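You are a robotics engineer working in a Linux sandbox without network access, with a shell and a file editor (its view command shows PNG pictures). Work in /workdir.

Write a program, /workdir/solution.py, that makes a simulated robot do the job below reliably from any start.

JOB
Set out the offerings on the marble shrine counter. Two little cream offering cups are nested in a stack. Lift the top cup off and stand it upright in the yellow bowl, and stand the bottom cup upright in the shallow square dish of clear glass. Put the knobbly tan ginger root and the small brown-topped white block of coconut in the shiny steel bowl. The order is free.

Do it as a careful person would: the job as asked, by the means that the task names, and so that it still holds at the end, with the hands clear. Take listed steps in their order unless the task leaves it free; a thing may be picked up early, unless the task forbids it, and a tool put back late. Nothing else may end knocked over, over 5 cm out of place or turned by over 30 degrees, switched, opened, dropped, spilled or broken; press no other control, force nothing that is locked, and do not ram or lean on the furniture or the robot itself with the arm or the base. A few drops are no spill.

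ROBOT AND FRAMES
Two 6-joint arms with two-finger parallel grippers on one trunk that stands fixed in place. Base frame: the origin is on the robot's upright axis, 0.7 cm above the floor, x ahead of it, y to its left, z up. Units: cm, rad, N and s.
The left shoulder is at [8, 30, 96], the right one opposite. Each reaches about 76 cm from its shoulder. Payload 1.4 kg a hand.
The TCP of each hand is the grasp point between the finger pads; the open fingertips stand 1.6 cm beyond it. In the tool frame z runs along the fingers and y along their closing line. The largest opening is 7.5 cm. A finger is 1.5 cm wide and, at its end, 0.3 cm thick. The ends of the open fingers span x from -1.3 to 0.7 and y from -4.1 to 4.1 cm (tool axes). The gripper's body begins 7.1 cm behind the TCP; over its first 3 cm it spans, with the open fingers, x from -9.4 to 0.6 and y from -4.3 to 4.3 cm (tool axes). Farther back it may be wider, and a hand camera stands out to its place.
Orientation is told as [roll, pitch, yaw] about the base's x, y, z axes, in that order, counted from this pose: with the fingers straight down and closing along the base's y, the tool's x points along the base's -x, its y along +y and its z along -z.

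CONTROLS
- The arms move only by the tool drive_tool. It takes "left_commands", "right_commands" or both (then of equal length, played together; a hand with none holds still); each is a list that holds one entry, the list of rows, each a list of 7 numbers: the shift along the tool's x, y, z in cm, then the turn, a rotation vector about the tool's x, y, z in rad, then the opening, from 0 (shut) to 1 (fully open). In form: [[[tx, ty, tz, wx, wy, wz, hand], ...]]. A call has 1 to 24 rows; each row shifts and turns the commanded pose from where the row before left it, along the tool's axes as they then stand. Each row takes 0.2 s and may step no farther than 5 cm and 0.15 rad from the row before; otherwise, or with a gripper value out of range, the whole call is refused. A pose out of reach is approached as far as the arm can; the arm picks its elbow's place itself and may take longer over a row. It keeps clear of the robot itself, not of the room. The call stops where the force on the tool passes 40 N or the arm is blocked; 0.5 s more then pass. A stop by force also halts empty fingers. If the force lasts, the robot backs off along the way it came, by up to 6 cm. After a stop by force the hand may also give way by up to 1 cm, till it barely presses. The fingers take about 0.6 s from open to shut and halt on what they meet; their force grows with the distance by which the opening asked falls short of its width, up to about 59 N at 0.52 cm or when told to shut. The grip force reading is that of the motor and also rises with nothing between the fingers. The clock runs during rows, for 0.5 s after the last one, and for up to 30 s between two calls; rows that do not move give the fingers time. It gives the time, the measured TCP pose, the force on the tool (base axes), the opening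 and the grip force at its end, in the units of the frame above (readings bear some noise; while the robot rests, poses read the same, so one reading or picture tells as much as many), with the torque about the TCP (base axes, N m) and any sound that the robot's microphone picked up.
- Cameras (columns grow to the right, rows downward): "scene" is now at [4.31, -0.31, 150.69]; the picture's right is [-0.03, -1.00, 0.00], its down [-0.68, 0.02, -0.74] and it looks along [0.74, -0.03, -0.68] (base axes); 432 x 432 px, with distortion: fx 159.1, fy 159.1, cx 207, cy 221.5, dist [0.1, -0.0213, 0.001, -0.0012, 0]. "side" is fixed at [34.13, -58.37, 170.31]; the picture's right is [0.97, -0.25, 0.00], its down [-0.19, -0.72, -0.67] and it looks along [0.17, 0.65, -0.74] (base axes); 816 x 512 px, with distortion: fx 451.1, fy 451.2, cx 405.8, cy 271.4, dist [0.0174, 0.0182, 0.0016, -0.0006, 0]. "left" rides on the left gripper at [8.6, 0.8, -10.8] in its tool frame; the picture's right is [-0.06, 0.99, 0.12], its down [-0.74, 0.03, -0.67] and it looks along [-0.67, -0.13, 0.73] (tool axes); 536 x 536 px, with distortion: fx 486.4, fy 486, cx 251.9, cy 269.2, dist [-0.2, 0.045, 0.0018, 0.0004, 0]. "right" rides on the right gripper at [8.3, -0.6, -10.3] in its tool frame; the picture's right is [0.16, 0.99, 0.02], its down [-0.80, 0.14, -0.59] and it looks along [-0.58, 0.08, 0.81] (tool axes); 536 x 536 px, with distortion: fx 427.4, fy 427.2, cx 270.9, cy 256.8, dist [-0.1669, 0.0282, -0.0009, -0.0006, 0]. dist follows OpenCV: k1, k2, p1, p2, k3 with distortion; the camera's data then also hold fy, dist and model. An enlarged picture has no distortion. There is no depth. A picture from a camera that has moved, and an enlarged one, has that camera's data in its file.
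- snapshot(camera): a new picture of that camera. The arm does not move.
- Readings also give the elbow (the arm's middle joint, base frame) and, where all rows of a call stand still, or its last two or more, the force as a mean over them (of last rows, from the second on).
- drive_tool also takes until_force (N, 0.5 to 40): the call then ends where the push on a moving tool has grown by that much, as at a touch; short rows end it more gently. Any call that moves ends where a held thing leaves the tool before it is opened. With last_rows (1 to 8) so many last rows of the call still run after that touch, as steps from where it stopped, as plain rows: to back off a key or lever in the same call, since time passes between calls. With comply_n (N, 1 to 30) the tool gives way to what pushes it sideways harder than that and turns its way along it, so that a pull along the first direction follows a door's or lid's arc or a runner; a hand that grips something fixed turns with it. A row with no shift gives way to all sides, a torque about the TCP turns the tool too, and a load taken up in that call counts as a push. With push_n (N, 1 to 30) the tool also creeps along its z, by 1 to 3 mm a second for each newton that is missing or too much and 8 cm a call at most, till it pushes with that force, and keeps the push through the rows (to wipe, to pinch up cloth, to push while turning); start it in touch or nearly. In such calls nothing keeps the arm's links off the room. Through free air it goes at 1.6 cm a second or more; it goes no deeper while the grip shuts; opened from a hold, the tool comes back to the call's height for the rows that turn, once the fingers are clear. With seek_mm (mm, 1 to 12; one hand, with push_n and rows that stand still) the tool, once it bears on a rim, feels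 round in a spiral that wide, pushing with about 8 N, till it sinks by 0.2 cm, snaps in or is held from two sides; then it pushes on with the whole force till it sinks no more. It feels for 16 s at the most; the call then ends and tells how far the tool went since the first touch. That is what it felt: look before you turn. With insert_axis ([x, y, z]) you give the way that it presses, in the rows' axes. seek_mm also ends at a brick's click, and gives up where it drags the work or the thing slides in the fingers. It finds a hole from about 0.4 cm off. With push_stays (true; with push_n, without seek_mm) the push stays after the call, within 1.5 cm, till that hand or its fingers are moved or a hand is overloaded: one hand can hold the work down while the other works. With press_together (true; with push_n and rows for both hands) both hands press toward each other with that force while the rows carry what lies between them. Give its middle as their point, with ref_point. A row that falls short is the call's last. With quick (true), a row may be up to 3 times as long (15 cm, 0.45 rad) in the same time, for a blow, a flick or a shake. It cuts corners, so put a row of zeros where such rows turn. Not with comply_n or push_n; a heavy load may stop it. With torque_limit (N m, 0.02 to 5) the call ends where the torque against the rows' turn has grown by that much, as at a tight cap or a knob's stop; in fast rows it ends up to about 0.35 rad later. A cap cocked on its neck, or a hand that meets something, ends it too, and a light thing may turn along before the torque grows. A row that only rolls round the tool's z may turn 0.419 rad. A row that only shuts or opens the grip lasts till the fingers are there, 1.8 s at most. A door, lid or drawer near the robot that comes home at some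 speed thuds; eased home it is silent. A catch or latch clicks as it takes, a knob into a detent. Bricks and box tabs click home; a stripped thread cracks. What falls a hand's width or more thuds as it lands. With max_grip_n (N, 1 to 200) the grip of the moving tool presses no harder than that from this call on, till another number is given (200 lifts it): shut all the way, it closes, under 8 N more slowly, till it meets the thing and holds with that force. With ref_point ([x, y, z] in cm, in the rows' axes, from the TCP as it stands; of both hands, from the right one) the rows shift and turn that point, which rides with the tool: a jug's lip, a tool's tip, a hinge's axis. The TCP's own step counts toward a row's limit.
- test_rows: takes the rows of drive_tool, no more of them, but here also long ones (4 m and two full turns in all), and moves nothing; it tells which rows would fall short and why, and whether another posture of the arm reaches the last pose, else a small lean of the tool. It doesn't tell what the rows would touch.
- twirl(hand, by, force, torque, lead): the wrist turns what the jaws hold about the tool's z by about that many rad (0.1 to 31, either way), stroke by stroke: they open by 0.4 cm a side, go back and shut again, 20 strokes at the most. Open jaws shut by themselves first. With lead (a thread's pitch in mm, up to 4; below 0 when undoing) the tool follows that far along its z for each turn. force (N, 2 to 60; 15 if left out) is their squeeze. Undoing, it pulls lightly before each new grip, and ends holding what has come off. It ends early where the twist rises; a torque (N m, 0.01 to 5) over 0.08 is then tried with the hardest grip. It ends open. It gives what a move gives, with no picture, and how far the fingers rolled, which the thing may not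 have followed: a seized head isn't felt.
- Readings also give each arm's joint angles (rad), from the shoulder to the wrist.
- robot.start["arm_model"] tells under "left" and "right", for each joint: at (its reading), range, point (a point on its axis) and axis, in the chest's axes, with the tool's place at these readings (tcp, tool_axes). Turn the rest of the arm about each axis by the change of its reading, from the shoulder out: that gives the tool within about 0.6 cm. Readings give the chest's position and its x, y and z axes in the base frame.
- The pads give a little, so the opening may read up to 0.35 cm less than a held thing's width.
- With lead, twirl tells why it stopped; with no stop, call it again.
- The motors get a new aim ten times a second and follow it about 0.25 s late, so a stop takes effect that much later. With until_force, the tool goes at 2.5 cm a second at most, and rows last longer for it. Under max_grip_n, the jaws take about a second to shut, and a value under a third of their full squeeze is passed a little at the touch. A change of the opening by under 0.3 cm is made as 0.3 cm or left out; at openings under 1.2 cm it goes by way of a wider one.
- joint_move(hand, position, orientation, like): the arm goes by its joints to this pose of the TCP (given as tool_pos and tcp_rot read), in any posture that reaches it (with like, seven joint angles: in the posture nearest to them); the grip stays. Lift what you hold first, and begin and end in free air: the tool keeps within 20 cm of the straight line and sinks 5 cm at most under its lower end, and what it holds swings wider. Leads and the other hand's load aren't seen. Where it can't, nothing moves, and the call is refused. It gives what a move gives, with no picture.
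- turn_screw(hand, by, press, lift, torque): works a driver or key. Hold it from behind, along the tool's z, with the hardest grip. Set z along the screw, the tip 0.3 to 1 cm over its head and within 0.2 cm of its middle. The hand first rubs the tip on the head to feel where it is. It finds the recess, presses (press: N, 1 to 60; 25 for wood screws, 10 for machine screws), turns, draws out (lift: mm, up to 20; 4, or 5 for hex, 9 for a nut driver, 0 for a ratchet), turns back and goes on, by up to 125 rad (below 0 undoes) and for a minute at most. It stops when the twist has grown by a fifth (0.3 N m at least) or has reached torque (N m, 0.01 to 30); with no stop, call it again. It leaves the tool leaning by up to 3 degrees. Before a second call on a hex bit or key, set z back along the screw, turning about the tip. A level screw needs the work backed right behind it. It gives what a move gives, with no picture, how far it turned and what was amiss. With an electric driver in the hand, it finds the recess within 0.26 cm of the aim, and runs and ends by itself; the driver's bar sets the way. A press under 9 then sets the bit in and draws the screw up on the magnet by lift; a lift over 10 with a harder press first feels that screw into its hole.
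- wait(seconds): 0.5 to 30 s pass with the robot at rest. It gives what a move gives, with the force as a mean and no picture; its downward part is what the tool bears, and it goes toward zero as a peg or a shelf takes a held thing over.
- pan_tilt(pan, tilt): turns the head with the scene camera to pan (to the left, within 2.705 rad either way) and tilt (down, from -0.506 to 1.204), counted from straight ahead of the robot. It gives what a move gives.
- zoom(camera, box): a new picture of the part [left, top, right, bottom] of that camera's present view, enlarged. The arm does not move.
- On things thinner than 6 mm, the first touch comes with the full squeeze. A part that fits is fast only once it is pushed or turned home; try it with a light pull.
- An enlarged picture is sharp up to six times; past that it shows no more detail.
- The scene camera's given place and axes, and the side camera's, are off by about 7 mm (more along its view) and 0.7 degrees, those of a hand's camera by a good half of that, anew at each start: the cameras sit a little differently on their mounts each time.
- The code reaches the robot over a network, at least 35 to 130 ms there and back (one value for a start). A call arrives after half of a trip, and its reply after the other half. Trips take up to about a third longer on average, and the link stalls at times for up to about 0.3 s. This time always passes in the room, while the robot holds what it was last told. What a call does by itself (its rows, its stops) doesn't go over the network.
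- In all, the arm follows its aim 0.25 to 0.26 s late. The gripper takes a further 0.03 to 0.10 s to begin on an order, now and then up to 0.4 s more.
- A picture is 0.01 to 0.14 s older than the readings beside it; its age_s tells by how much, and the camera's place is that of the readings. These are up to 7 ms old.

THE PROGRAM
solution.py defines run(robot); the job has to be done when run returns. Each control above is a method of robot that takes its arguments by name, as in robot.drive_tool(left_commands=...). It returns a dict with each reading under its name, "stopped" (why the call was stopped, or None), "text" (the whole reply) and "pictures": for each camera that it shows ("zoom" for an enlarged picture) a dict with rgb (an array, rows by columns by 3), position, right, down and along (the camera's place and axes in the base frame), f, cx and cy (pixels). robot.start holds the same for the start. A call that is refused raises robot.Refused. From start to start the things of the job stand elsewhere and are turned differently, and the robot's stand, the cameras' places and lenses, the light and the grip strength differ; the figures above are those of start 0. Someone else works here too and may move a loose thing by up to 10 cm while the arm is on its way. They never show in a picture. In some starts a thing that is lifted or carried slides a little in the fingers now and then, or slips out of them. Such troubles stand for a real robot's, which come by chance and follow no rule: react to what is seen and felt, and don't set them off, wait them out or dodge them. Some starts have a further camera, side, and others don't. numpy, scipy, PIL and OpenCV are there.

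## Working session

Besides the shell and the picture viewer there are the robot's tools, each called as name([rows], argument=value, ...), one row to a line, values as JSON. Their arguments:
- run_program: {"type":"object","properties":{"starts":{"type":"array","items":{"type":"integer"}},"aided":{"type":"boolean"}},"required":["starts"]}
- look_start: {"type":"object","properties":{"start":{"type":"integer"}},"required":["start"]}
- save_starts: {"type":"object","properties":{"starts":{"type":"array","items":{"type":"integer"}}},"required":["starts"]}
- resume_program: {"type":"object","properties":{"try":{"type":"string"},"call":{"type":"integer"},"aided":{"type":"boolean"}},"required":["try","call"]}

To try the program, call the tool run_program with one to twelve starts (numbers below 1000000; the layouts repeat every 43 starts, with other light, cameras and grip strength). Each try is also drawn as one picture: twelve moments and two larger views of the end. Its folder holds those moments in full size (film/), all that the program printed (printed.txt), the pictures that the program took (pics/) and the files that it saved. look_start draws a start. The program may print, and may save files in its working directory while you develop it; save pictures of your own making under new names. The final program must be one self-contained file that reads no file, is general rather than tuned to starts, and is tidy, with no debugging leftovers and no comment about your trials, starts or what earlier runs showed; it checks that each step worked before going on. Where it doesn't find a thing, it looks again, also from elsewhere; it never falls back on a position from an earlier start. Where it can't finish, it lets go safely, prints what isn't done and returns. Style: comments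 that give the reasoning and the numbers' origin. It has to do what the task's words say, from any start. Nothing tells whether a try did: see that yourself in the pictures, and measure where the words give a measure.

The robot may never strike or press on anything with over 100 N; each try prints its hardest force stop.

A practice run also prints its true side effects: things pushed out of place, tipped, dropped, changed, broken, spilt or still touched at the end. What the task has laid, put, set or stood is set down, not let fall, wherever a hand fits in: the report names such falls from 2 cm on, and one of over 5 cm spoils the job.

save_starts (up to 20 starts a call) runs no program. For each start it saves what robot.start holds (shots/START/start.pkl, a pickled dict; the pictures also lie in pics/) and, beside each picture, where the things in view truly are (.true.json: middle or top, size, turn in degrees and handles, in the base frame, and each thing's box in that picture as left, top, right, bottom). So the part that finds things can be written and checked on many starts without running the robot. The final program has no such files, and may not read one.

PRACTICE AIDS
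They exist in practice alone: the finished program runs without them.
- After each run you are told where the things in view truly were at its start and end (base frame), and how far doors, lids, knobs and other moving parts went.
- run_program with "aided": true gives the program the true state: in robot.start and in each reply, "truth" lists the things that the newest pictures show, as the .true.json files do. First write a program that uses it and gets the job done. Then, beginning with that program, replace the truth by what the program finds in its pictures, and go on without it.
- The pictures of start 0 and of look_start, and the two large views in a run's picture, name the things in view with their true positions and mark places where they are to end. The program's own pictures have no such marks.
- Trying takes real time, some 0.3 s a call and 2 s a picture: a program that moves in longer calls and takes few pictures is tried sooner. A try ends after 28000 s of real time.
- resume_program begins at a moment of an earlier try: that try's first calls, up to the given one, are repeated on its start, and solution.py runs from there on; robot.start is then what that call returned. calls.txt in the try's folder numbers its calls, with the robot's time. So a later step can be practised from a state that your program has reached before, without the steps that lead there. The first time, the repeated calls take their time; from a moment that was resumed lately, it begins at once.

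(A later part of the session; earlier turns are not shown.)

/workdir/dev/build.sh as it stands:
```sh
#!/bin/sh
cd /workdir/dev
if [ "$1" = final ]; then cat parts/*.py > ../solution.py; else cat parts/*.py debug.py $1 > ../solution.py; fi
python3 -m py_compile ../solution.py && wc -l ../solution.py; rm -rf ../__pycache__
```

```bash
cd /workdir/dev; cat parts/40_arm.py
```

```text
# ---------------------------------------------------------------------- arms

SIDES = {"left": 1.0, "right": -1.0}
# Link lengths (cm) and the forearm's crank (rad), as robot.start["arm_model"] gives them.
UPPER_ARM, FOREARM, CRANK, WRIST, TOOL_AHEAD, TOOL_ASIDE = 26.4, 25.22, 0.2402, 7.4, 16.66, 4.4
# Ranges of swivel, shoulder, elbow and the wrist's pitch, yaw and roll, a little inside the true
# ones. The elbow keeps a bend, for a nearly straight arm can't be steered lengthwise.
LOWEST = np.array([-2.4, -1.45, CRANK + 0.33, -1.44, -1.44, -1.95])
HIGHEST = np.array([2.4, 2.0, 2.95, 1.44, 1.44, 1.95])
# How far each joint's command has to lead it before friction lets it move (rad, on the low side).
FRICTION = np.array([0.002, 0.006, 0.004, 0.002, 0.002, 0.002])
FULL_OPENING = 7.5
CORNER = np.array([0.6, 0.0, 1.6])  # of the fingertips: their lowest point when the hand tilts forward
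# A finger's two outer edges as its camera sees them: x, distance from the pad's face, z (tool axes).
FINGER_EDGES = ([(0.6, 0, 1.6), (-0.73, 0, 1.6), (-3.93, 0, -3.0)],
                [(0.6, 0.24, 1.6), (0.6, 0.52, 0), (0.6, 0.74, -1.2), (0.6, 2.16, -4.5)])


def orientation(yaw, tilt):
    """Tool axes with a level closing line, the fingers tilted from straight down toward `yaw`."""
    yaw, tilt = np.broadcast_arrays(yaw, tilt)
    z = np.sin(tilt)[..., None] * heading(yaw) - np.cos(tilt)[..., None] * UP
    y = heading(yaw + np.pi / 2)
    return np.stack([np.cross(y, z), y, z], -1)


def both_fingers(points, width):
    """Points of one finger, with y counted from its pad, on each of the two at this opening."""
    points = np.array(points, float) + (0, width / 2, 0)
    return points, points * (1, -1, 1)


def finger_mask(picture, width):
    """What the fingers cover in a picture that is given in the tool's frame."""
    back, side = FINGER_EDGES
    blade, root = [*back, *side[:3]], [*back[1:], *side[2:], (0.6, 3, -6), (-9, 0, -6)]
    return np.any([hull_mask(picture, part) for points in (blade, root) for part in both_fingers(points, width)], 0)


class Arm:
    """One arm. Its poses and joint angles are the true ones, in the chart's frame, not those read."""

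    def __init__(self, robot, hand):
        self.robot, self.hand = robot, hand
        self.base = np.array([6.0, 30 * SIDES[hand], 96.0])  # on the swivel's axis
        self.reply = robot.start
        # The true tool differs from its reading as by errors of the wrist's joints and a shift.
        self.shift, self.wrist_error, self.located = np.zeros(3), np.zeros(6), False
        self.command = self.reading()
        self.aim = self.joints(*self.command)
        self.sense, self.trim = np.zeros(6), np.zeros(6)
        self.opening = FULL_OPENING
        self.held = None  # a thing, in the tool's frame
        self.lens = (np.array(robot.start["pictures"][hand]["position"]) - self.command[0]) @ self.command[1]
        self.mount_errors = []

    def reading(self):
        axes = Rotation.from_euler("xyz", self.reply[self.hand + "_tcp_rot"]).as_matrix() * (-1, 1, -1)
        return np.array(self.reply[self.hand + "_tool_pos"], float), axes

    def measured(self):
        position, axes = self.reading()
        return self.joints(position + self.shift, axes) + self.wrist_error

    def pose(self):
        return self.pose_at(self.measured())

    def correct(self, position, axes):
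        """Take this as the tool's present pose."""
        joints = self.measured()
        turns = least_squares(lambda x: turn_vector(axes.T @ self.links(joints + np.r_[0, 0, 0, x])[1]), np.zeros(3))
        change = np.r_[0, 0, 0, turns.x]
        self.wrist_error, self.aim = self.wrist_error + change, self.aim + change
        self.shift = self.shift + position - self.pose()[0]
        self.located = True

    def width(self):
        return self.reply[self.hand + "_width"]

    def links(self, joints):
        """Places of shoulder, elbow, wrist and TCP, and the tool's axes, as they would be read."""
        swivel, shoulder, elbow, pitch, yaw, roll = np.moveaxis(joints, -1, 0)[..., None]
        out, across = heading(swivel[..., 0]), heading(swivel[..., 0] + np.pi / 2)

        def slant(angle):
            return np.sin(angle) * out + np.cos(angle) * UP

        droop = shoulder + elbow + pitch
        z = np.cos(yaw) * slant(droop) + np.sin(yaw) * across
        under = slant(droop + np.pi / 2)
        x = np.cos(roll) * under + np.sin(roll) * np.cross(z, under)
        steps = [self.base + 2 * out, UPPER_ARM * slant(shoulder), FOREARM * slant(shoulder + elbow - CRANK),
                 WRIST * slant(droop) + TOOL_AHEAD * z + TOOL_ASIDE * x]
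        return np.cumsum(steps, 0), np.stack([x, np.cross(z, x), z], -1)

    def pose_at(self, joints):
        places, axes = self.links(joints)
        return places[3] + self.shift, axes

    def joints(self, position, axes):
        """Joint angles for true poses; out of reach, the elbow comes out straight."""
        x, z = axes[..., 0], axes[..., 2]
        wrist = position - self.shift - TOOL_AHEAD * z - TOOL_ASIDE * x - self.base
        swivel = bearing(wrist)
        out, across = heading(swivel), heading(swivel + np.pi / 2)
        droop = np.arctan2((z * out).sum(-1), z[..., 2]) % (2 * np.pi)
        ahead = length(wrist * LEVEL) - 2 - WRIST * np.sin(droop)
        high = wrist[..., 2] - WRIST * np.cos(droop)
        cosine = (ahead ** 2 + high ** 2 - UPPER_ARM ** 2 - FOREARM ** 2) / (2 * UPPER_ARM * FOREARM)
        bend = np.arccos(cosine.clip(-1, 1))
        shoulder = np.arctan2(ahead, high) - np.arctan2(FOREARM * np.sin(bend), UPPER_ARM + FOREARM * np.cos(bend))
        under = np.cos(droop)[..., None] * out - np.sin(droop)[..., None] * UP
        roll = np.arctan2((x * np.cross(z, under)).sum(-1), (x * under).sum(-1))
        return np.stack([swivel, shoulder, bend + CRANK, droop - shoulder - bend - CRANK,
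                         np.arcsin((z * across).sum(-1).clip(-1, 1)), roll], -1)

    def reaches(self, position, axes):
        joints = self.joints(position, axes)
        return ((joints > LOWEST) & (joints < HIGHEST)).all(-1)

    def nearest(self, position, axes):
        """Joints for a pose; if need be with the fingers tilted up, which reaches farther, or drawn back."""
        tilts, backs = combinations(np.arange(0, 41) * DEGREE, np.arange(0, 8.0, 0.5))
        way = bearing(position - self.base)
        positions = position - backs[:, None] * heading(way)
        turned = turn(tilts[:, None] * heading(way - np.pi / 2)) @ axes
        best = np.argmin(tilts + 0.15 * backs + 9 * ~self.reaches(positions, turned))
        return self.joints(positions[best], turned[best]).clip(LOWEST, HIGHEST)

    def balls(self, joints, width):
        """Centres and radii of balls that stand for the hand and the arm at these joint angles."""
        share, z = combinations((0, 0.4, 1), (1.6, 1.0, 0.3, -0.5, -1.4, -2.4, -3.4, -4.4, -5.4))
        x = 0.6 - share * (1.33 + 0.7 * (1.6 - z))
        thickness = np.interp(-z, (-1.6, 0, 1.2, 5.4), (0.24, 0.52, 0.74, 2.55))
        fingers = np.vstack(both_fingers(np.column_stack([x, thickness, z]), width))
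        housing = np.column_stack(combinations((-0.4, -8.4), (-3.6, -1.2, 1.2, 3.6), (-6.3, -7.9)))
        camera = self.lens + (0.7, 0, -1.0)  # a 2 cm cube behind its lens, on a stalk
        stalk = np.linspace((0.5, 0, -12), camera, 5)[:-1]
        motor = np.linspace((-4.4, 0, -10), (-4.4, 0, -19), 3)
        groups = [(fingers, 0.0), (housing, 1.2), (camera[None], 1.45), (stalk, 0.9), (motor, 3.6)]
        places, axes = self.links(joints)
        hand = np.vstack([points for points, _ in groups]) @ np.swapaxes(axes, -1, -2)
        arm = np.concatenate([np.linspace(places[i], places[i + 1], 5, axis=-2)[..., 1:, :] for i in (0, 1)], -2)
        radii = np.concatenate([np.full(len(points), radius) for points, radius in groups] + [np.full(8, 4.0)])
        return np.concatenate([hand + places[3][..., None, :], arm], -2) + self.shift, radii

    def mask(self, picture):
        """What the arm and its load cover in a picture from the head, with a margin for their doubt."""
        centres, radii = self.balls(self.aim, self.width())
        corners = unit(np.column_stack(combinations(*[(-1.0, 0, 1)] * 3)))
        shells = centres[:, None] + (radii[:, None, None] + (0.6 if self.located else 1.2)) * corners
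        parts = [shells[:27], shells[27:54], shells[54:70], shells[70:75], shells[[75, 76, 77, -1]],
                 shells[78:82], shells[81:]]
        mask = np.any([hull_mask(picture, part.reshape(-1, 3)) for part in parts], 0)
        return mask | self.load().mask(picture) if self.held else mask

    def load(self):
        return self.held.moved(*self.pose())

    def drive(self, steps):
        """Send one row for each of these joint aims, each led by the friction and the trim."""
        for start in range(0, len(steps), 24):
            rows = []
            for joints, sense in steps[start:start + 24]:
                led = joints - self.wrist_error + sense * FRICTION + self.trim
                places, axes = self.links(led.clip(LOWEST - 0.06, HIGHEST + 0.06))
                position, before = self.command
                rows.append(np.r_[(places[3] - position) @ before, turn_vector(before.T @ axes),
                                  self.opening / FULL_OPENING].tolist())
                self.command, self.aim, self.sense = (places[3], axes), joints, sense
            self.reply = self.robot.drive_tool(**{self.hand + "_commands": [rows]}, max_grip_n=15)
            if self.reply["stopped"]:
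                self.command = self.reading()
                self.aim = self.measured()
                raise Setback(f"the {self.hand} arm was stopped: {self.reply['stopped']}")

    def sense_toward(self, change):
        return np.where(np.abs(change) > 0.002, np.sign(change), self.sense)

    def follow(self, waypoints, pace=3.0):
        """Go through these joint angles in straight lines, at `pace` cm a row."""
        steps = []
        for start, end in zip([self.aim, *waypoints], waypoints):
            positions, axes = self.pose_at(np.linspace(start, end, 9))
            travel = length(np.diff(positions, axis=0)).max()
            turning = length(turn_vector(axes[1:] @ axes[:-1].transpose(0, 2, 1))).max()
            count = int(np.ceil(8 * max(travel, 35 * turning) / pace))
            self.sense = self.sense_toward(end - start)
            steps += [(joints, self.sense) for joints in np.linspace(start, end, count + 1)[1:]]
        self.drive(steps)

    def settle(self, joints, tolerance=0.12, rounds=6):
        """Go slowly to these joint angles, and trim the command till the readings agree."""
        self.follow([joints], pace=1.0)
        for _ in range(rounds):
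            if np.abs(self.pose_at(joints)[0] - self.pose()[0]).max() < tolerance:
                break
            error = (joints - self.measured()).clip(-0.03, 0.03)
            self.trim = (self.trim + 0.9 * error).clip(-0.06, 0.06)
            self.drive([(joints, self.sense_toward(error))])

    def grip(self, opening):
        self.opening = float(np.clip(opening, 0, FULL_OPENING))
        self.drive([(self.aim, self.sense)] * 2)

    def pause(self, seconds):
        self.reply = self.robot.wait(seconds=seconds)

    def photo(self):
        """A picture from the hand, in the tool's frame; the fingertips in it set the camera's place right."""
        position, axes = self.reading()
        picture = Picture.of(self.robot.snapshot(camera=self.hand)["pictures"][self.hand])
        picture = picture.moved(-position @ axes, axes.T)
        if not self.held and len(self.mount_errors) < 5:
            lines = [pair for edge in FINGER_EDGES for line in both_fingers(edge, self.width())
                     for pair in zip(line, line[1:])]
            points = np.vstack([np.linspace(a, b, 12)[1:-1] for a, b in lines])
            tangents = np.repeat([b - a for a, b in lines], 10, 0)
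            edges, error = Edges(picture, ~picture.valid), np.zeros(3)
            for soft, spread in ((8, 0.45), (2.5, 0.15), (0.8, 0.06)):
                error, score = climb(lambda errors: edges.support(points - errors[:, None], tangents,
                                                                  np.ones(len(points)), soft),
                                     error, [spread] * 3, 9, 300)
            if score > 0.6:
                self.mount_errors.append(error)
        if self.mount_errors:
            picture.position += np.median(self.mount_errors, 0)
            self.lens = picture.position
        return picture

    def look(self, chart):
        """Take a picture and find from it the load's pose and the hand's. Gives the picture's edges."""
        picture = self.photo()
        hidden = finger_mask(picture, self.width())
        if self.held:
            self.check_load(Edges(picture, hidden))
            hidden |= grow(self.held.mask(picture), 4)
        found = chart.locate(picture, hidden, *self.pose(), 0.45 if self.located else 1.0)
        if found:
            self.correct(*found)
        return Edges(picture.moved(*self.pose()), hidden)

    def check_load(self, edges):
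        """Follow the load where it has slid; a turn is believed only if it fits clearly better."""
        slid = edges.fit(self.held, shift=(0.3, 0.15, 0.3), soft=7)
        turned = edges.fit(slid, shift=(0.3, 0.15, 0.3), twist=(0.12, 0.2, 0.12), soft=7)
        best = turned if slid.kind == "cup" and turned.score > slid.score + 0.06 else slid
        if best.score > 0.3:
            self.held = best
```

```bash
cd /workdir/dev; cat parts/50_plan.py
```

```text
# ------------------------------------------------------------------ planning

Grasp = namedtuple("Grasp", "cost position axes opening width held")
Landing = namedtuple("Landing", "cost position axes fall")
RELEASE = 1.0  # how much wider than the load the fingers open to let go, cm


def grips(thing):
    """Ways to pinch a thing: (point, its height over the fingertips, closing angle or None, width, cost)."""
    if thing.kind == "stack":
        # 1.2 cm of the top cup stand out, and the fingertips must stay above the lower rim.
        return [(thing.at_height(4.8), 0.85, None, 4.7, 0.0)]
    if thing.kind == "cup":
        return [(thing.at_height(3.6), 1.2, None, 4.7, 0.0)]
    yaw = bearing(thing.axes[:, 0])
    if thing.kind == "coconut":
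        return [(thing.middle, 0.45, yaw + np.pi / 2, 2.85, 0.0), (thing.middle, 0.45, yaw, 4.05, 0.2)]
    return [(thing.middle, 0.75, yaw + np.pi / 2, 3.0, 0.0), (thing.middle, 0.75, yaw, 5.9, 2.0)]


def lifted(thing):
    """What comes along when this thing is pinched and lifted."""
    return Thing("cup", thing.at_height(1.2), thing.axes, thing.scale) if thing.kind == "stack" else thing


class Planner:
    """Chooses poses and ways for one arm among the things that it must not touch."""

    def __init__(self, arm, counter, obstacles):
        self.arm, self.counter, self.obstacles = arm, counter, obstacles

    def clearance(self, joints, width, load=None):
        """Least gap to the surroundings: of the fingers (with their load), and of the rest."""
        centres, radii = self.arm.balls(joints, width)
        if load:
            positions, axes = self.arm.pose_at(joints)
            centres = np.concatenate([centres, positions[:, None] + load.surface @ axes.transpose(0, 2, 1)], 1)
            radii = np.r_[radii, np.zeros(len(load.surface))]
        gaps = self.counter.distance(centres)
        for thing in self.obstacles:
            near = ((centres[..., :2] - thing.place[:2]) ** 2).sum(-1) < (thing.shape.radius + 8) ** 2
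            gaps[near] = np.minimum(gaps[near], thing.distance(centres[near]))
        gaps -= radii
        return gaps[:, radii == 0].min(1), gaps[:, radii > 0].min(1)

    def strain(self, positions, axes, width):
        """A cost for standing at these poses: infinite out of reach or in touch, small where at ease."""
        cost = np.full(len(positions), np.inf)
        able = self.arm.reaches(positions, axes)
        if able.any():
            joints = self.arm.joints(positions[able], axes[able])
            fingers, rest = self.clearance(joints, width)
            ease = (np.maximum(1.2 - rest, 0) ** 2 + np.maximum(0.8 - fingers, 0) ** 2
                    + 0.4 * joints[:, 4] ** 2 + 8 * np.maximum(LOWEST[2] + 0.3 - joints[:, 2], 0) ** 2)
            cost[able] = np.where(np.minimum(fingers, rest) > 0.15, ease, np.inf)
        return cost

    def grasps(self, thing):
        """The best grasp for each way of pinching and each tilt, cheapest first."""
        found = []
        way = bearing(thing.place - self.arm.base)
        for point, depth, closing, width, cost in grips(thing):
            tilts, yaws = combinations(np.arange(24, 71, 2) * DEGREE, way + np.arange(-80, 81, 4) * DEGREE)
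            askew = 0 * yaws if closing is None else (yaws - closing) % np.pi - np.pi / 2
            axes = orientation(yaws, tilts)
            # The point goes in the middle of the stretch that the pads have at its height.
            ahead = np.clip(depth / np.tan(2 * tilts), -0.4, 0.6)
            positions = point - depth * UP - ahead[:, None] * heading(yaws) - axes @ CORNER
            opening = min(width + (1.8 if closing is None else 2.8), FULL_OPENING)
            costs = (cost + self.strain(positions, axes, opening) + (askew * width / 0.7) ** 2
                     + (tilts - 40 * DEGREE) ** 2)
            costs[np.abs(askew) * width > 1.6] = np.inf
            for tilt in np.unique(tilts[np.isfinite(costs)]):
                i = np.argmin(np.where(tilts == tilt, costs, np.inf))
                held = lifted(thing).seen_from(positions[i], axes[i])
                found.append(Grasp(costs[i], positions[i], axes[i], opening, width, held))
        return sorted(found, key=lambda grasp: grasp.cost)

    def landing(self, held, width, spots, spot_costs):
        """The best pose to let go of a load over one of these spots, or None."""
        cup = held.kind == "cup"
        level = orientation(0.0, 45 * DEGREE)
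        level = Rotation.align_vectors([UP], [level @ held.axes[:, 2]])[0].as_matrix() @ level
        way = bearing(spots.mean(0) - self.arm.base)
        leans, yaws, which = combinations((np.arange(-9, 10, 3) if cup else np.arange(-15, 36, 5)) * DEGREE,
                                          way + np.arange(-45, 46, 15) * DEGREE, np.arange(len(spots)))
        axes = turn(yaws[:, None] * UP) @ turn(leans[:, None] * (0, -1, 0)) @ level
        positions = spots[which] - axes @ (held.place if cup else held.middle)
        points = positions[:, None] + held.surface @ axes.transpose(0, 2, 1)
        floor = np.full(points.shape[:2], self.counter.z)
        for thing in self.obstacles:
            if length(spots - thing.place).min() < 8:
                floor = np.maximum(floor, thing.top_under(points))
        positions[:, 2] += (floor - points[..., 2]).max(1)
        falls = (positions + axes @ held.middle - spots[which])[:, 2] - held.shape.height / 2
        per_cm = 4.0 if cup else 1.5
        costs = spot_costs[which] + (leans / (0.12 if cup else 0.6)) ** 2 + per_cm * falls
        best = Landing(np.inf, None, None, None)
        for rise in np.arange(0, 5.0, 0.25):  # where the hand doesn't fit in, it stops short
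            worth = np.flatnonzero((costs + per_cm * rise < best.cost) & (falls + rise < (3.0 if cup else 4.6)))
            totals = costs[worth] + per_cm * rise + self.strain(positions[worth] + rise * UP, axes[worth],
                                                                width + RELEASE)
            if len(worth) and totals.min() < best.cost:
                i = worth[np.argmin(totals)]
                best = Landing(totals.min(), positions[i] + rise * UP, axes[i], falls[i] + rise)
        return best

    def transfer(self, thing, spots, spot_costs):
        """The grasp and the landing that go best together: (cost, grasp, landing)."""
        best = np.inf, None, None
        for grasp in self.grasps(thing):
            if grasp.cost + 0.3 > best[0]:
                break
            landing = self.landing(grasp.held, grasp.width, spots, spot_costs)
            if grasp.cost + landing.cost < best[0]:
                best = grasp.cost + landing.cost, grasp, landing
        return best

    def viewpoint(self, position, axes, back, width):
        """Joints for a look at `position` from about `back` cm before it, clear of everything."""
        yaw = bearing(axes[:, 2])
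        tilt = min(np.arccos(-axes[2, 2]), 42 * DEGREE)
        backs, rises = combinations(np.linspace(back, 0, 5), np.arange(0, 10.0, 1.5))
        positions = position - backs[:, None] * heading(yaw) + rises[:, None] * UP
        joints = np.array([self.arm.nearest(p, orientation(yaw, tilt)) for p in positions])
        gaps = np.minimum(*self.clearance(joints, width, self.arm.held))
        costs = rises - backs + 20 * np.maximum((1.5 if self.arm.located else 3.0) - gaps, 0)
        if self.arm.held:  # if it slips, it is to land on the counter
            costs += 20 * np.maximum(self.counter.front + 6 - positions @ self.counter.inward, 0)
        return joints[np.argmin(costs)]

    def route(self, goal, width):
        """Joint waypoints to the goal: the shortest way, up and back as need be, that keeps clear."""
        arm, ends = self.arm, np.array([self.arm.aim, goal])
        end_places, end_axes = arm.pose_at(ends)
        end_gaps = np.minimum(*self.clearance(ends, width, arm.held))
        margin = 1.8 if arm.located else 3.0

        def leg_cost(start, end):
            joints = np.linspace(start, end, 2 + int(np.abs(end - start).max() / 0.04))
            places = arm.pose_at(joints)[0]
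            # Near its ends, a way need be no clearer than they are.
            wanted = np.minimum(margin, (end_gaps + 0.2 * length(places[:, None] - end_places)).min(1) - 0.1)
            lack = np.maximum(wanted - np.minimum(*self.clearance(joints, width, arm.held)), 0).max()
            if arm.held:
                lack += 0.1 * np.maximum(self.counter.front + 4 - places @ self.counter.inward, 0).mean()
            return length(np.diff(places, axis=0)).sum() + 40 * lack

        offsets = list(itertools.product((0, 3, 6, 10, 15), (0, 6, 13, 22)))
        firsts, lasts = ([arm.nearest(place + rise * UP - back * heading(end[0]), axes) for rise, back in offsets
                          if length((place - arm.base) * LEVEL) - back > 20 or not back]
                         for end, place, axes in zip(ends, end_places, end_axes))
        firsts = [(leg_cost(ends[0], joints), arm.pose_at(joints)[0], joints) for joints in firsts]
        lasts = [(leg_cost(joints, ends[1]), arm.pose_at(joints)[0], joints) for joints in lasts]
        pairs = [(a[0] + b[0], length(a[1] - b[1]), a[2], b[2]) for a in firsts for b in lasts]
        best, way = np.inf, None
        for cost, span, first, last in sorted(pairs, key=lambda pair: pair[0] + pair[1]):
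            if cost + span < best - 0.5:
                cost += leg_cost(first, last)
                if cost < best:
                    best, way = cost, [first, last, goal]
        return way

    def go(self, goal):
        self.arm.follow(self.route(goal, max(self.arm.opening, self.arm.width())))
```

```bash
cd /workdir/dev; cat parts/60_job.py; cat debug.py
```

```text
# ------------------------------------------------------------------- the job

class Job:
    def __init__(self, robot):
        self.robot = robot
        self.arms = [Arm(robot, hand) for hand in SIDES]
        self.things, self.ornaments = {}, []
        self.wide = self.counter = self.chart = None

    def parked(self, arm):
        side = SIDES[arm.hand]
        return arm.joints(np.array([23, 13 * side, 103]) + arm.shift,
                          orientation(-45 * DEGREE * side, 60 * DEGREE)) + arm.wrist_error

    def fold_arms(self):
        for arm in self.arms:
            position, axes = arm.pose()
            raised = np.array([min(position[0], 37.5), position[1], max(position[2], 100.5)])
            arm.follow([arm.joints(raised, axes), self.parked(arm)])

    def enlargements(self):
        counter, pictures = self.counter, []
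        for along in np.linspace(-0.8, 0.8, 5) * SPAN:
            corners = [counter.leftward * (along + aside) + counter.inward * depth + counter.z * UP
                       for aside in (-15, 15) for depth in (counter.front - 6, counter.back + 8)]
            uv = self.wide.project(np.array(corners)).clip(0, self.wide.rgb.shape[1::-1])
            if np.ptp(uv, axis=0).min() > 12:
                box = np.r_[uv.min(0), uv.max(0)].astype(int).tolist()
                pictures.append(Picture.of(self.robot.zoom(camera="scene", box=box)["pictures"]["zoom"]))
        return pictures

    def first_look(self):
        self.wide = Picture.of(self.robot.snapshot(camera="scene")["pictures"]["scene"])
        z = self.arms[0].base[2]
        yaw = counter_heading(self.wide, bearing(self.wide.axes[:, 2]), z)
        self.counter = find_counter([self.wide], yaw, z, 3, self.arms)
        pictures = self.enlargements()
        survey = Survey(pictures, self.counter, self.arms)
        scale = np.mean([survey.find(kind)[0].scale for kind in ("yellow", "steel")])
        eye = self.wide.position[2]
        self.counter = find_counter(pictures, yaw, eye - (eye - z) / scale, 8, self.arms)
        survey = Survey(pictures, self.counter, self.arms)
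        for kind in ("yellow", "steel", "glass", "stack", "coconut", "ginger"):
            self.things[kind] = survey.find(kind)[0]
        self.things["top cup"] = self.things.pop("stack")
        self.ornaments = survey.ornaments(self.things.values())
        self.chart = survey.chart(self.things.values())

    def update(self):
        survey = Survey(self.enlargements(), self.counter, self.arms)
        for name, thing in self.things.items():
            again = survey.refit(thing)
            if again.score < 0.45:
                again = (survey.find(thing.kind, lambda places: length((places - thing.place) * LEVEL) < 13,
                                     thing.place[2]) or [thing])[0]
            self.things[name] = again
        self.chart = survey.chart(self.things.values())

    def planner(self, arm, *but):
        others = [thing for name, thing in self.things.items() if name not in but]
        return Planner(arm, self.counter, others + self.ornaments)

    def spots(self, arm, name):
        home = self.things[HOMES[name]]
        way = bearing(home.place - arm.base)
        if name in FOODS:
            short, aside = combinations((-1.0, 0, 1.2, 2.4, 3.4), (-1.7, 0, 1.7))
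            costs = 0.05 * short ** 2 + 0.8 * (aside == 0)
        else:
            room = home.shape.top[1, 0] * home.scale - SHAPES["cup"].wall[0, 0]
            short, aside = combinations(np.array([-0.5, -0.25, 0, 0.25, 0.5, 0.7]) * room, [0.0])
            costs = 3 * (short / room) ** 2
        spots = (home.at_height(home.shape.floor) - short[:, None] * heading(way)
                 + aside[:, None] * heading(way + np.pi / 2))
        return spots, costs

    def confirm(self, arm, name):
        """Look from the hand: is the thing where it is thought to be? If so, its place is refined."""
        edges, thing = arm.look(self.chart), self.things[name]
        yaw = 0.08 if thing.kind in FOODS else 0.02 * thing.shape.square
        seen = edges.fit(thing, shift=(0.35, 0.35, 0.1), twist=(0, 0, yaw), soft=6)
        if seen.score < 0.33:
            return False
        too_high = (seen.place - thing.place) * UP  # it stands on the counter, so this is the hand's error
        arm.shift = arm.shift - too_high
        self.things[name] = seen.moved(-too_high)
        return True

    def pick(self, arm, name, grasp):
        def sighted():
            if not self.confirm(arm, name):
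                raise Setback(f"the {name} isn't where it was")
            return self.things[name]

        around = self.planner(arm)
        arm.opening = FULL_OPENING
        around.go(around.viewpoint(grasp.position + 7 * UP, grasp.axes, 7, FULL_OPENING))
        thing = sighted()
        _, grasp, _ = self.planner(arm, name).transfer(thing, *self.spots(arm, name))
        if not grasp:
            raise Setback(f"there is no way to take the {name}")
        offset = grasp.position - thing.place
        arm.opening = grasp.opening
        around.go(arm.nearest(grasp.position + 3.2 * UP, grasp.axes))
        thing = sighted()
        for _ in range(3):
            arm.settle(arm.nearest(thing.place + offset, grasp.axes))
            thing = sighted()
            if length(thing.place + offset - arm.pose()[0]) < (0.25 if thing.kind == "stack" else 0.35):
                break
        arm.grip(0)
        if abs(arm.width() - grasp.width) > 1.2:
            raise Setback(f"the fingers missed the {name}")
        position, axes = arm.pose()
        arm.held = lifted(thing).seen_from(position, axes)
        del self.things[name]
        if thing.kind == "stack":
            self.things["bottom cup"] = Thing("cup", thing.place, thing.axes, thing.scale)
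            self.part_cups(arm)
        arm.follow([arm.nearest(position + rise * UP, axes) for rise in (2, 4.2)], pace=1.0)
        arm.look(self.chart)

    def part_cups(self, arm):
        """Nested cups cling. Raise the top one just a little, and watch the other slide off it."""
        position, axes = arm.pose()
        arm.settle(arm.nearest(position + 0.8 * UP, axes), 0.2, 3)
        for _ in range(10):
            arm.pause(3.0)
            picture = arm.look(self.chart).picture
            edges = Edges(picture, ~picture.valid)
            standing, hanging = (edges.fit(cup, shift=(0.2, 0.2, 0.06), soft=4) for cup in
                                 (self.things["bottom cup"], self.things["bottom cup"].moved(arm.pose()[0] - position)))
            if standing.score > hanging.score + 0.05:
                return
        raise Setback("the cups don't come apart")

    def put(self, arm, name):
        home = HOMES[name]

        def plan():
            landing = self.planner(arm).landing(arm.held, arm.width(), *self.spots(arm, name))
            if landing.position is None:
                raise Setback(f"the {home} is out of reach")
            bottom = arm.held.moved(landing.position, landing.axes).surface[:, 2].min()
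            rise = max(self.things[home].surface[:, 2].max() + 1.5 - bottom, 1.0)
            return landing, landing.position + rise * UP

        last_seen = np.full(3, np.inf)
        for _ in range(5):
            landing, above = plan()
            around = self.planner(arm)
            around.go(around.viewpoint(above + UP, landing.axes, 11, arm.width()))
            if not self.confirm(arm, home):
                self.update()
                continue
            unmoved, last_seen = length(self.things[home].place - last_seen) < 1, self.things[home].place
            landing, above = plan()
            self.planner(arm).go(arm.nearest(above, landing.axes))
            if self.confirm(arm, home) or unmoved:
                break
        else:
            raise Setback(f"the {home} isn't to be seen")
        landing, above = plan()
        arm.settle(arm.nearest(landing.position + 1.0 * UP, landing.axes), 0.2, 2)
        arm.settle(arm.nearest(landing.position - 0.1 * UP, landing.axes), 0.3, 1)
        arm.photo()
        self.things[name] = arm.load().moved(-landing.fall * UP)
        arm.held = None
        arm.grip(arm.width() + RELEASE)
        arm.follow([arm.nearest(landing.position + 1.5 * UP, landing.axes), arm.nearest(above, landing.axes)], 1.2)

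    def work(self):
        self.fold_arms()
        self.first_look()
        for name in HOMES:
            plans = [(self.planner(arm, name).transfer(self.things[name], *self.spots(arm, name)), arm)
                     for arm in self.arms]
            (_, grasp, _), arm = min(plans, key=lambda plan: plan[0][0])
            try:
                if not grasp:
                    raise Setback(f"there is no way to take the {name}")
                self.pick(arm, name, grasp)
                self.put(arm, name)
            except Setback as setback:
                print(setback)
                if arm.held:
                    return
            self.planner(arm).go(self.parked(arm))
            self.update()


def run(robot):
    Job(robot).work()


# ===== development wrappers (not part of the final program)
import pickle as _pk, time as _tm, traceback as _tb
np.set_printoptions(precision=2,suppress=True,linewidth=200)
_NM={'offering cup':'cup','yellow dish':'yellow','glass ashtray':'glass','fresh ginger root':'ginger','weighing bowl':'steel','dried coconut piece':'coconut'}
_G={'t':0,'n':0,'calls':0,'J':[],'tiles':[]}
def _log(*a):
    with open('log.txt','a') as f: print(f"{_G['calls']:3d} {_G['t']:6.1f}",*[f'{x:.2f}' if isinstance(x,(float,np.floating)) else x for x in a],file=f)
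def _draw(pic,things,tag,flip=True,hidden=None):
    im=np.clip(pic.rgb,0,255).astype(np.uint8)[...,::-1].copy()
    if hidden is not None: cv2.drawContours(im,cv2.findContours(hidden.astype(np.uint8),1,1)[0],-1,(255,128,0),1)
    for th in things:
        p,t,v=th.shape.outline(th.inward(pic.position)[None])
        for u in pic.project(th.outward(p[0][v[0]])): cv2.circle(im,tuple(int(x) for x in np.round(u).clip(-999,9999)),1,(0,0,255),-1)
    if flip: im=im[::-1,::-1].copy()
    cv2.putText(im,f"{_G['calls']} {tag}",(4,22),0,.7,(0,255,255),2);cv2.imwrite(f"{'h' if flip else 's'}{_G['calls']:03d}.jpg",im)
def _wrap(cls,name,after):
    if not hasattr(cls,name): return
    f=getattr(cls,name)
    def g(self,*a,**k):
        t0=_tm.process_time();r=f(self,*a,**k);_G['dt']=_tm.process_time()-t0;after(self,r,*a,**k);return r
    setattr(cls,name,g)
def _ori(R): return f'yaw {bearing(R[:,2])/DEGREE:.0f} tilt {np.arccos(-R[2,2])/DEGREE:.0f}'
def _lean(th): return np.arccos(np.clip(th.axes[2,2],-1,1))/DEGREE
def _fit(s,r,th,*a,**k):
    _G['fit']=(s,r,th)
    if k.get('soft')==4: _log('   part',r.score,r.place-th.place)
_wrap(Edges,'fit',_fit)
_wrap(Chart,'locate',lambda s,r,*a:_G.update(loc=r is not None))
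def _look(s,r,*a):
    _log('  look',s.hand[0],'reg' if _G['loc'] else 'NOREG',s.shift,s.wrist_error[3:]/DEGREE,*(['held',s.held.middle,f'lean {_lean(s.load()):.0f}',s.held.score] if s.held else []))
    _draw(r.picture,[s.load()] if s.held else [],'look')
_wrap(Arm,'look',_look)
_c=Job.confirm
def _confirm(s,arm,name,*a,**k):
    try: return _c(s,arm,name,*a,**k)
    finally:
        E,r,th=_G['fit'];_log('  confirm',name,r.score,r.place-th.place);_draw(E.picture,[r]+([arm.load()] if arm.held else []),f'{name} {r.score:.2f}')
Job.confirm=_confirm
_wrap(Arm,'settle',lambda s,r,j,*a,**k:_log('  settle',s.pose()[0]-s.pose_at(j)[0],'trim',(s.trim*1e3).round().astype(int),'F',s.reply[s.hand+'_ft_force']))
_wrap(Arm,'grip',lambda s,r,o,*a:_log('  grip',float(o),'->',s.width(),s.reply[s.hand+'_finger_force']))
_wrap(Arm,'drive',lambda s,r,st,*a,**k:_G['J'].append((s.hand,len(st),s.aim,s.sense,s.trim,s.measured())))
_wrap(Planner,'transfer',lambda s,r,th,*a,**k:_log('transfer',s.arm.hand,th.kind,f"reach {length((th.place-s.arm.base)*LEVEL)-2:.0f}",*([r[0],'grasp',r[1].cost,_ori(r[1].axes),r[1].width,'land',_ori(r[2].axes),'fall',r[2].fall] if r[1] else ['none']),f"{_G['dt']:.1f}s"))
_wrap(Survey,'__init__',lambda s,r,*a:_G.update(survey=s))
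def _upd(s,r,*a,**k):
    _log('survey',f'z {s.counter.z:.1f} front {s.counter.front:.1f} back {s.counter.back:.1f}',*[f'| {n} {t.place.round(1)} {t.score:.2f}' for n,t in s.things.items()],f"{_G['dt']:.1f}s")
    _draw(_G['survey'].view,list(s.things.values())+s.ornaments,'',False,_G['survey'].hidden)
_wrap(Job,'update',_upd);_wrap(Job,'first_look',_upd)
def _tiles(s,r,*a,**k):
    _pk.dump(dict(tiles=[(p.rgb.astype(np.uint8),p.position,p.axes,p.focal,p.centre) for p in r],counter=(s.counter.z,s.counter.yaw,s.counter.front,s.counter.back),
        things={n:(t.kind,t.place,t.axes,t.scale) for n,t in s.things.items()},truth=list(_G['truth'].values())),open(f"tiles{_G['calls']:03d}.pkl",'wb'))
_wrap(Job,'enlargements',_tiles)
class _Spy:
    def __init__(s,r): s._r=r;_G['truth']={}
    def __getattr__(s,n):
        f=getattr(s._r,n)
        if n in ('start','Refused'): return f
        def g(**k):
            r=f(**k);_G['calls']+=1;_G['t']=r.get('time_s',_G['t'])
            if r.get('stopped'): _log('STOPPED',r['stopped'])
            for key in r:
                if 'reach' in key or 'sound' in key or 'heard' in key: _log('NOTE',key,r[key])
            cups=[t for t in r.get('truth',[]) if t['name']=='offering cup']
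            for t in r.get('truth',[]):
                if t['name'] in _NM:
                    key=_NM[t['name']]
                    if key=='cup':
                        if len(cups)<2: continue
                        key+=str(cups.index(t))
                    o=_G['truth'].get(key)
                    if o and key in ('yellow','steel','glass') and length(np.subtract(o['centre'],t['centre']))>.35: _log('TRUTH moved',key,o['centre'],t['centre'])
                    _G['truth'][key]=t
            return r
        return g
_run=run
def print(*a,_p=print,**k):
    if 'file' not in k: _log('PRINT',*a)
    _p(*a,**k)
def run(robot):
    try: _run(_Spy(robot))
    except BaseException: _log(_tb.format_exc());raise
    finally: _pk.dump(_G['J'],open('joints.pkl','wb'));_log('end cpu',_tm.process_time())
```

```bash
cd /workdir/dev; sh build.sh; df -h /workdir | tail -1; du -sh ../runs
```

```text
1340 ../solution.py
/dev/vda        252G  2.3G   79G   3% /
615M	../runs
```

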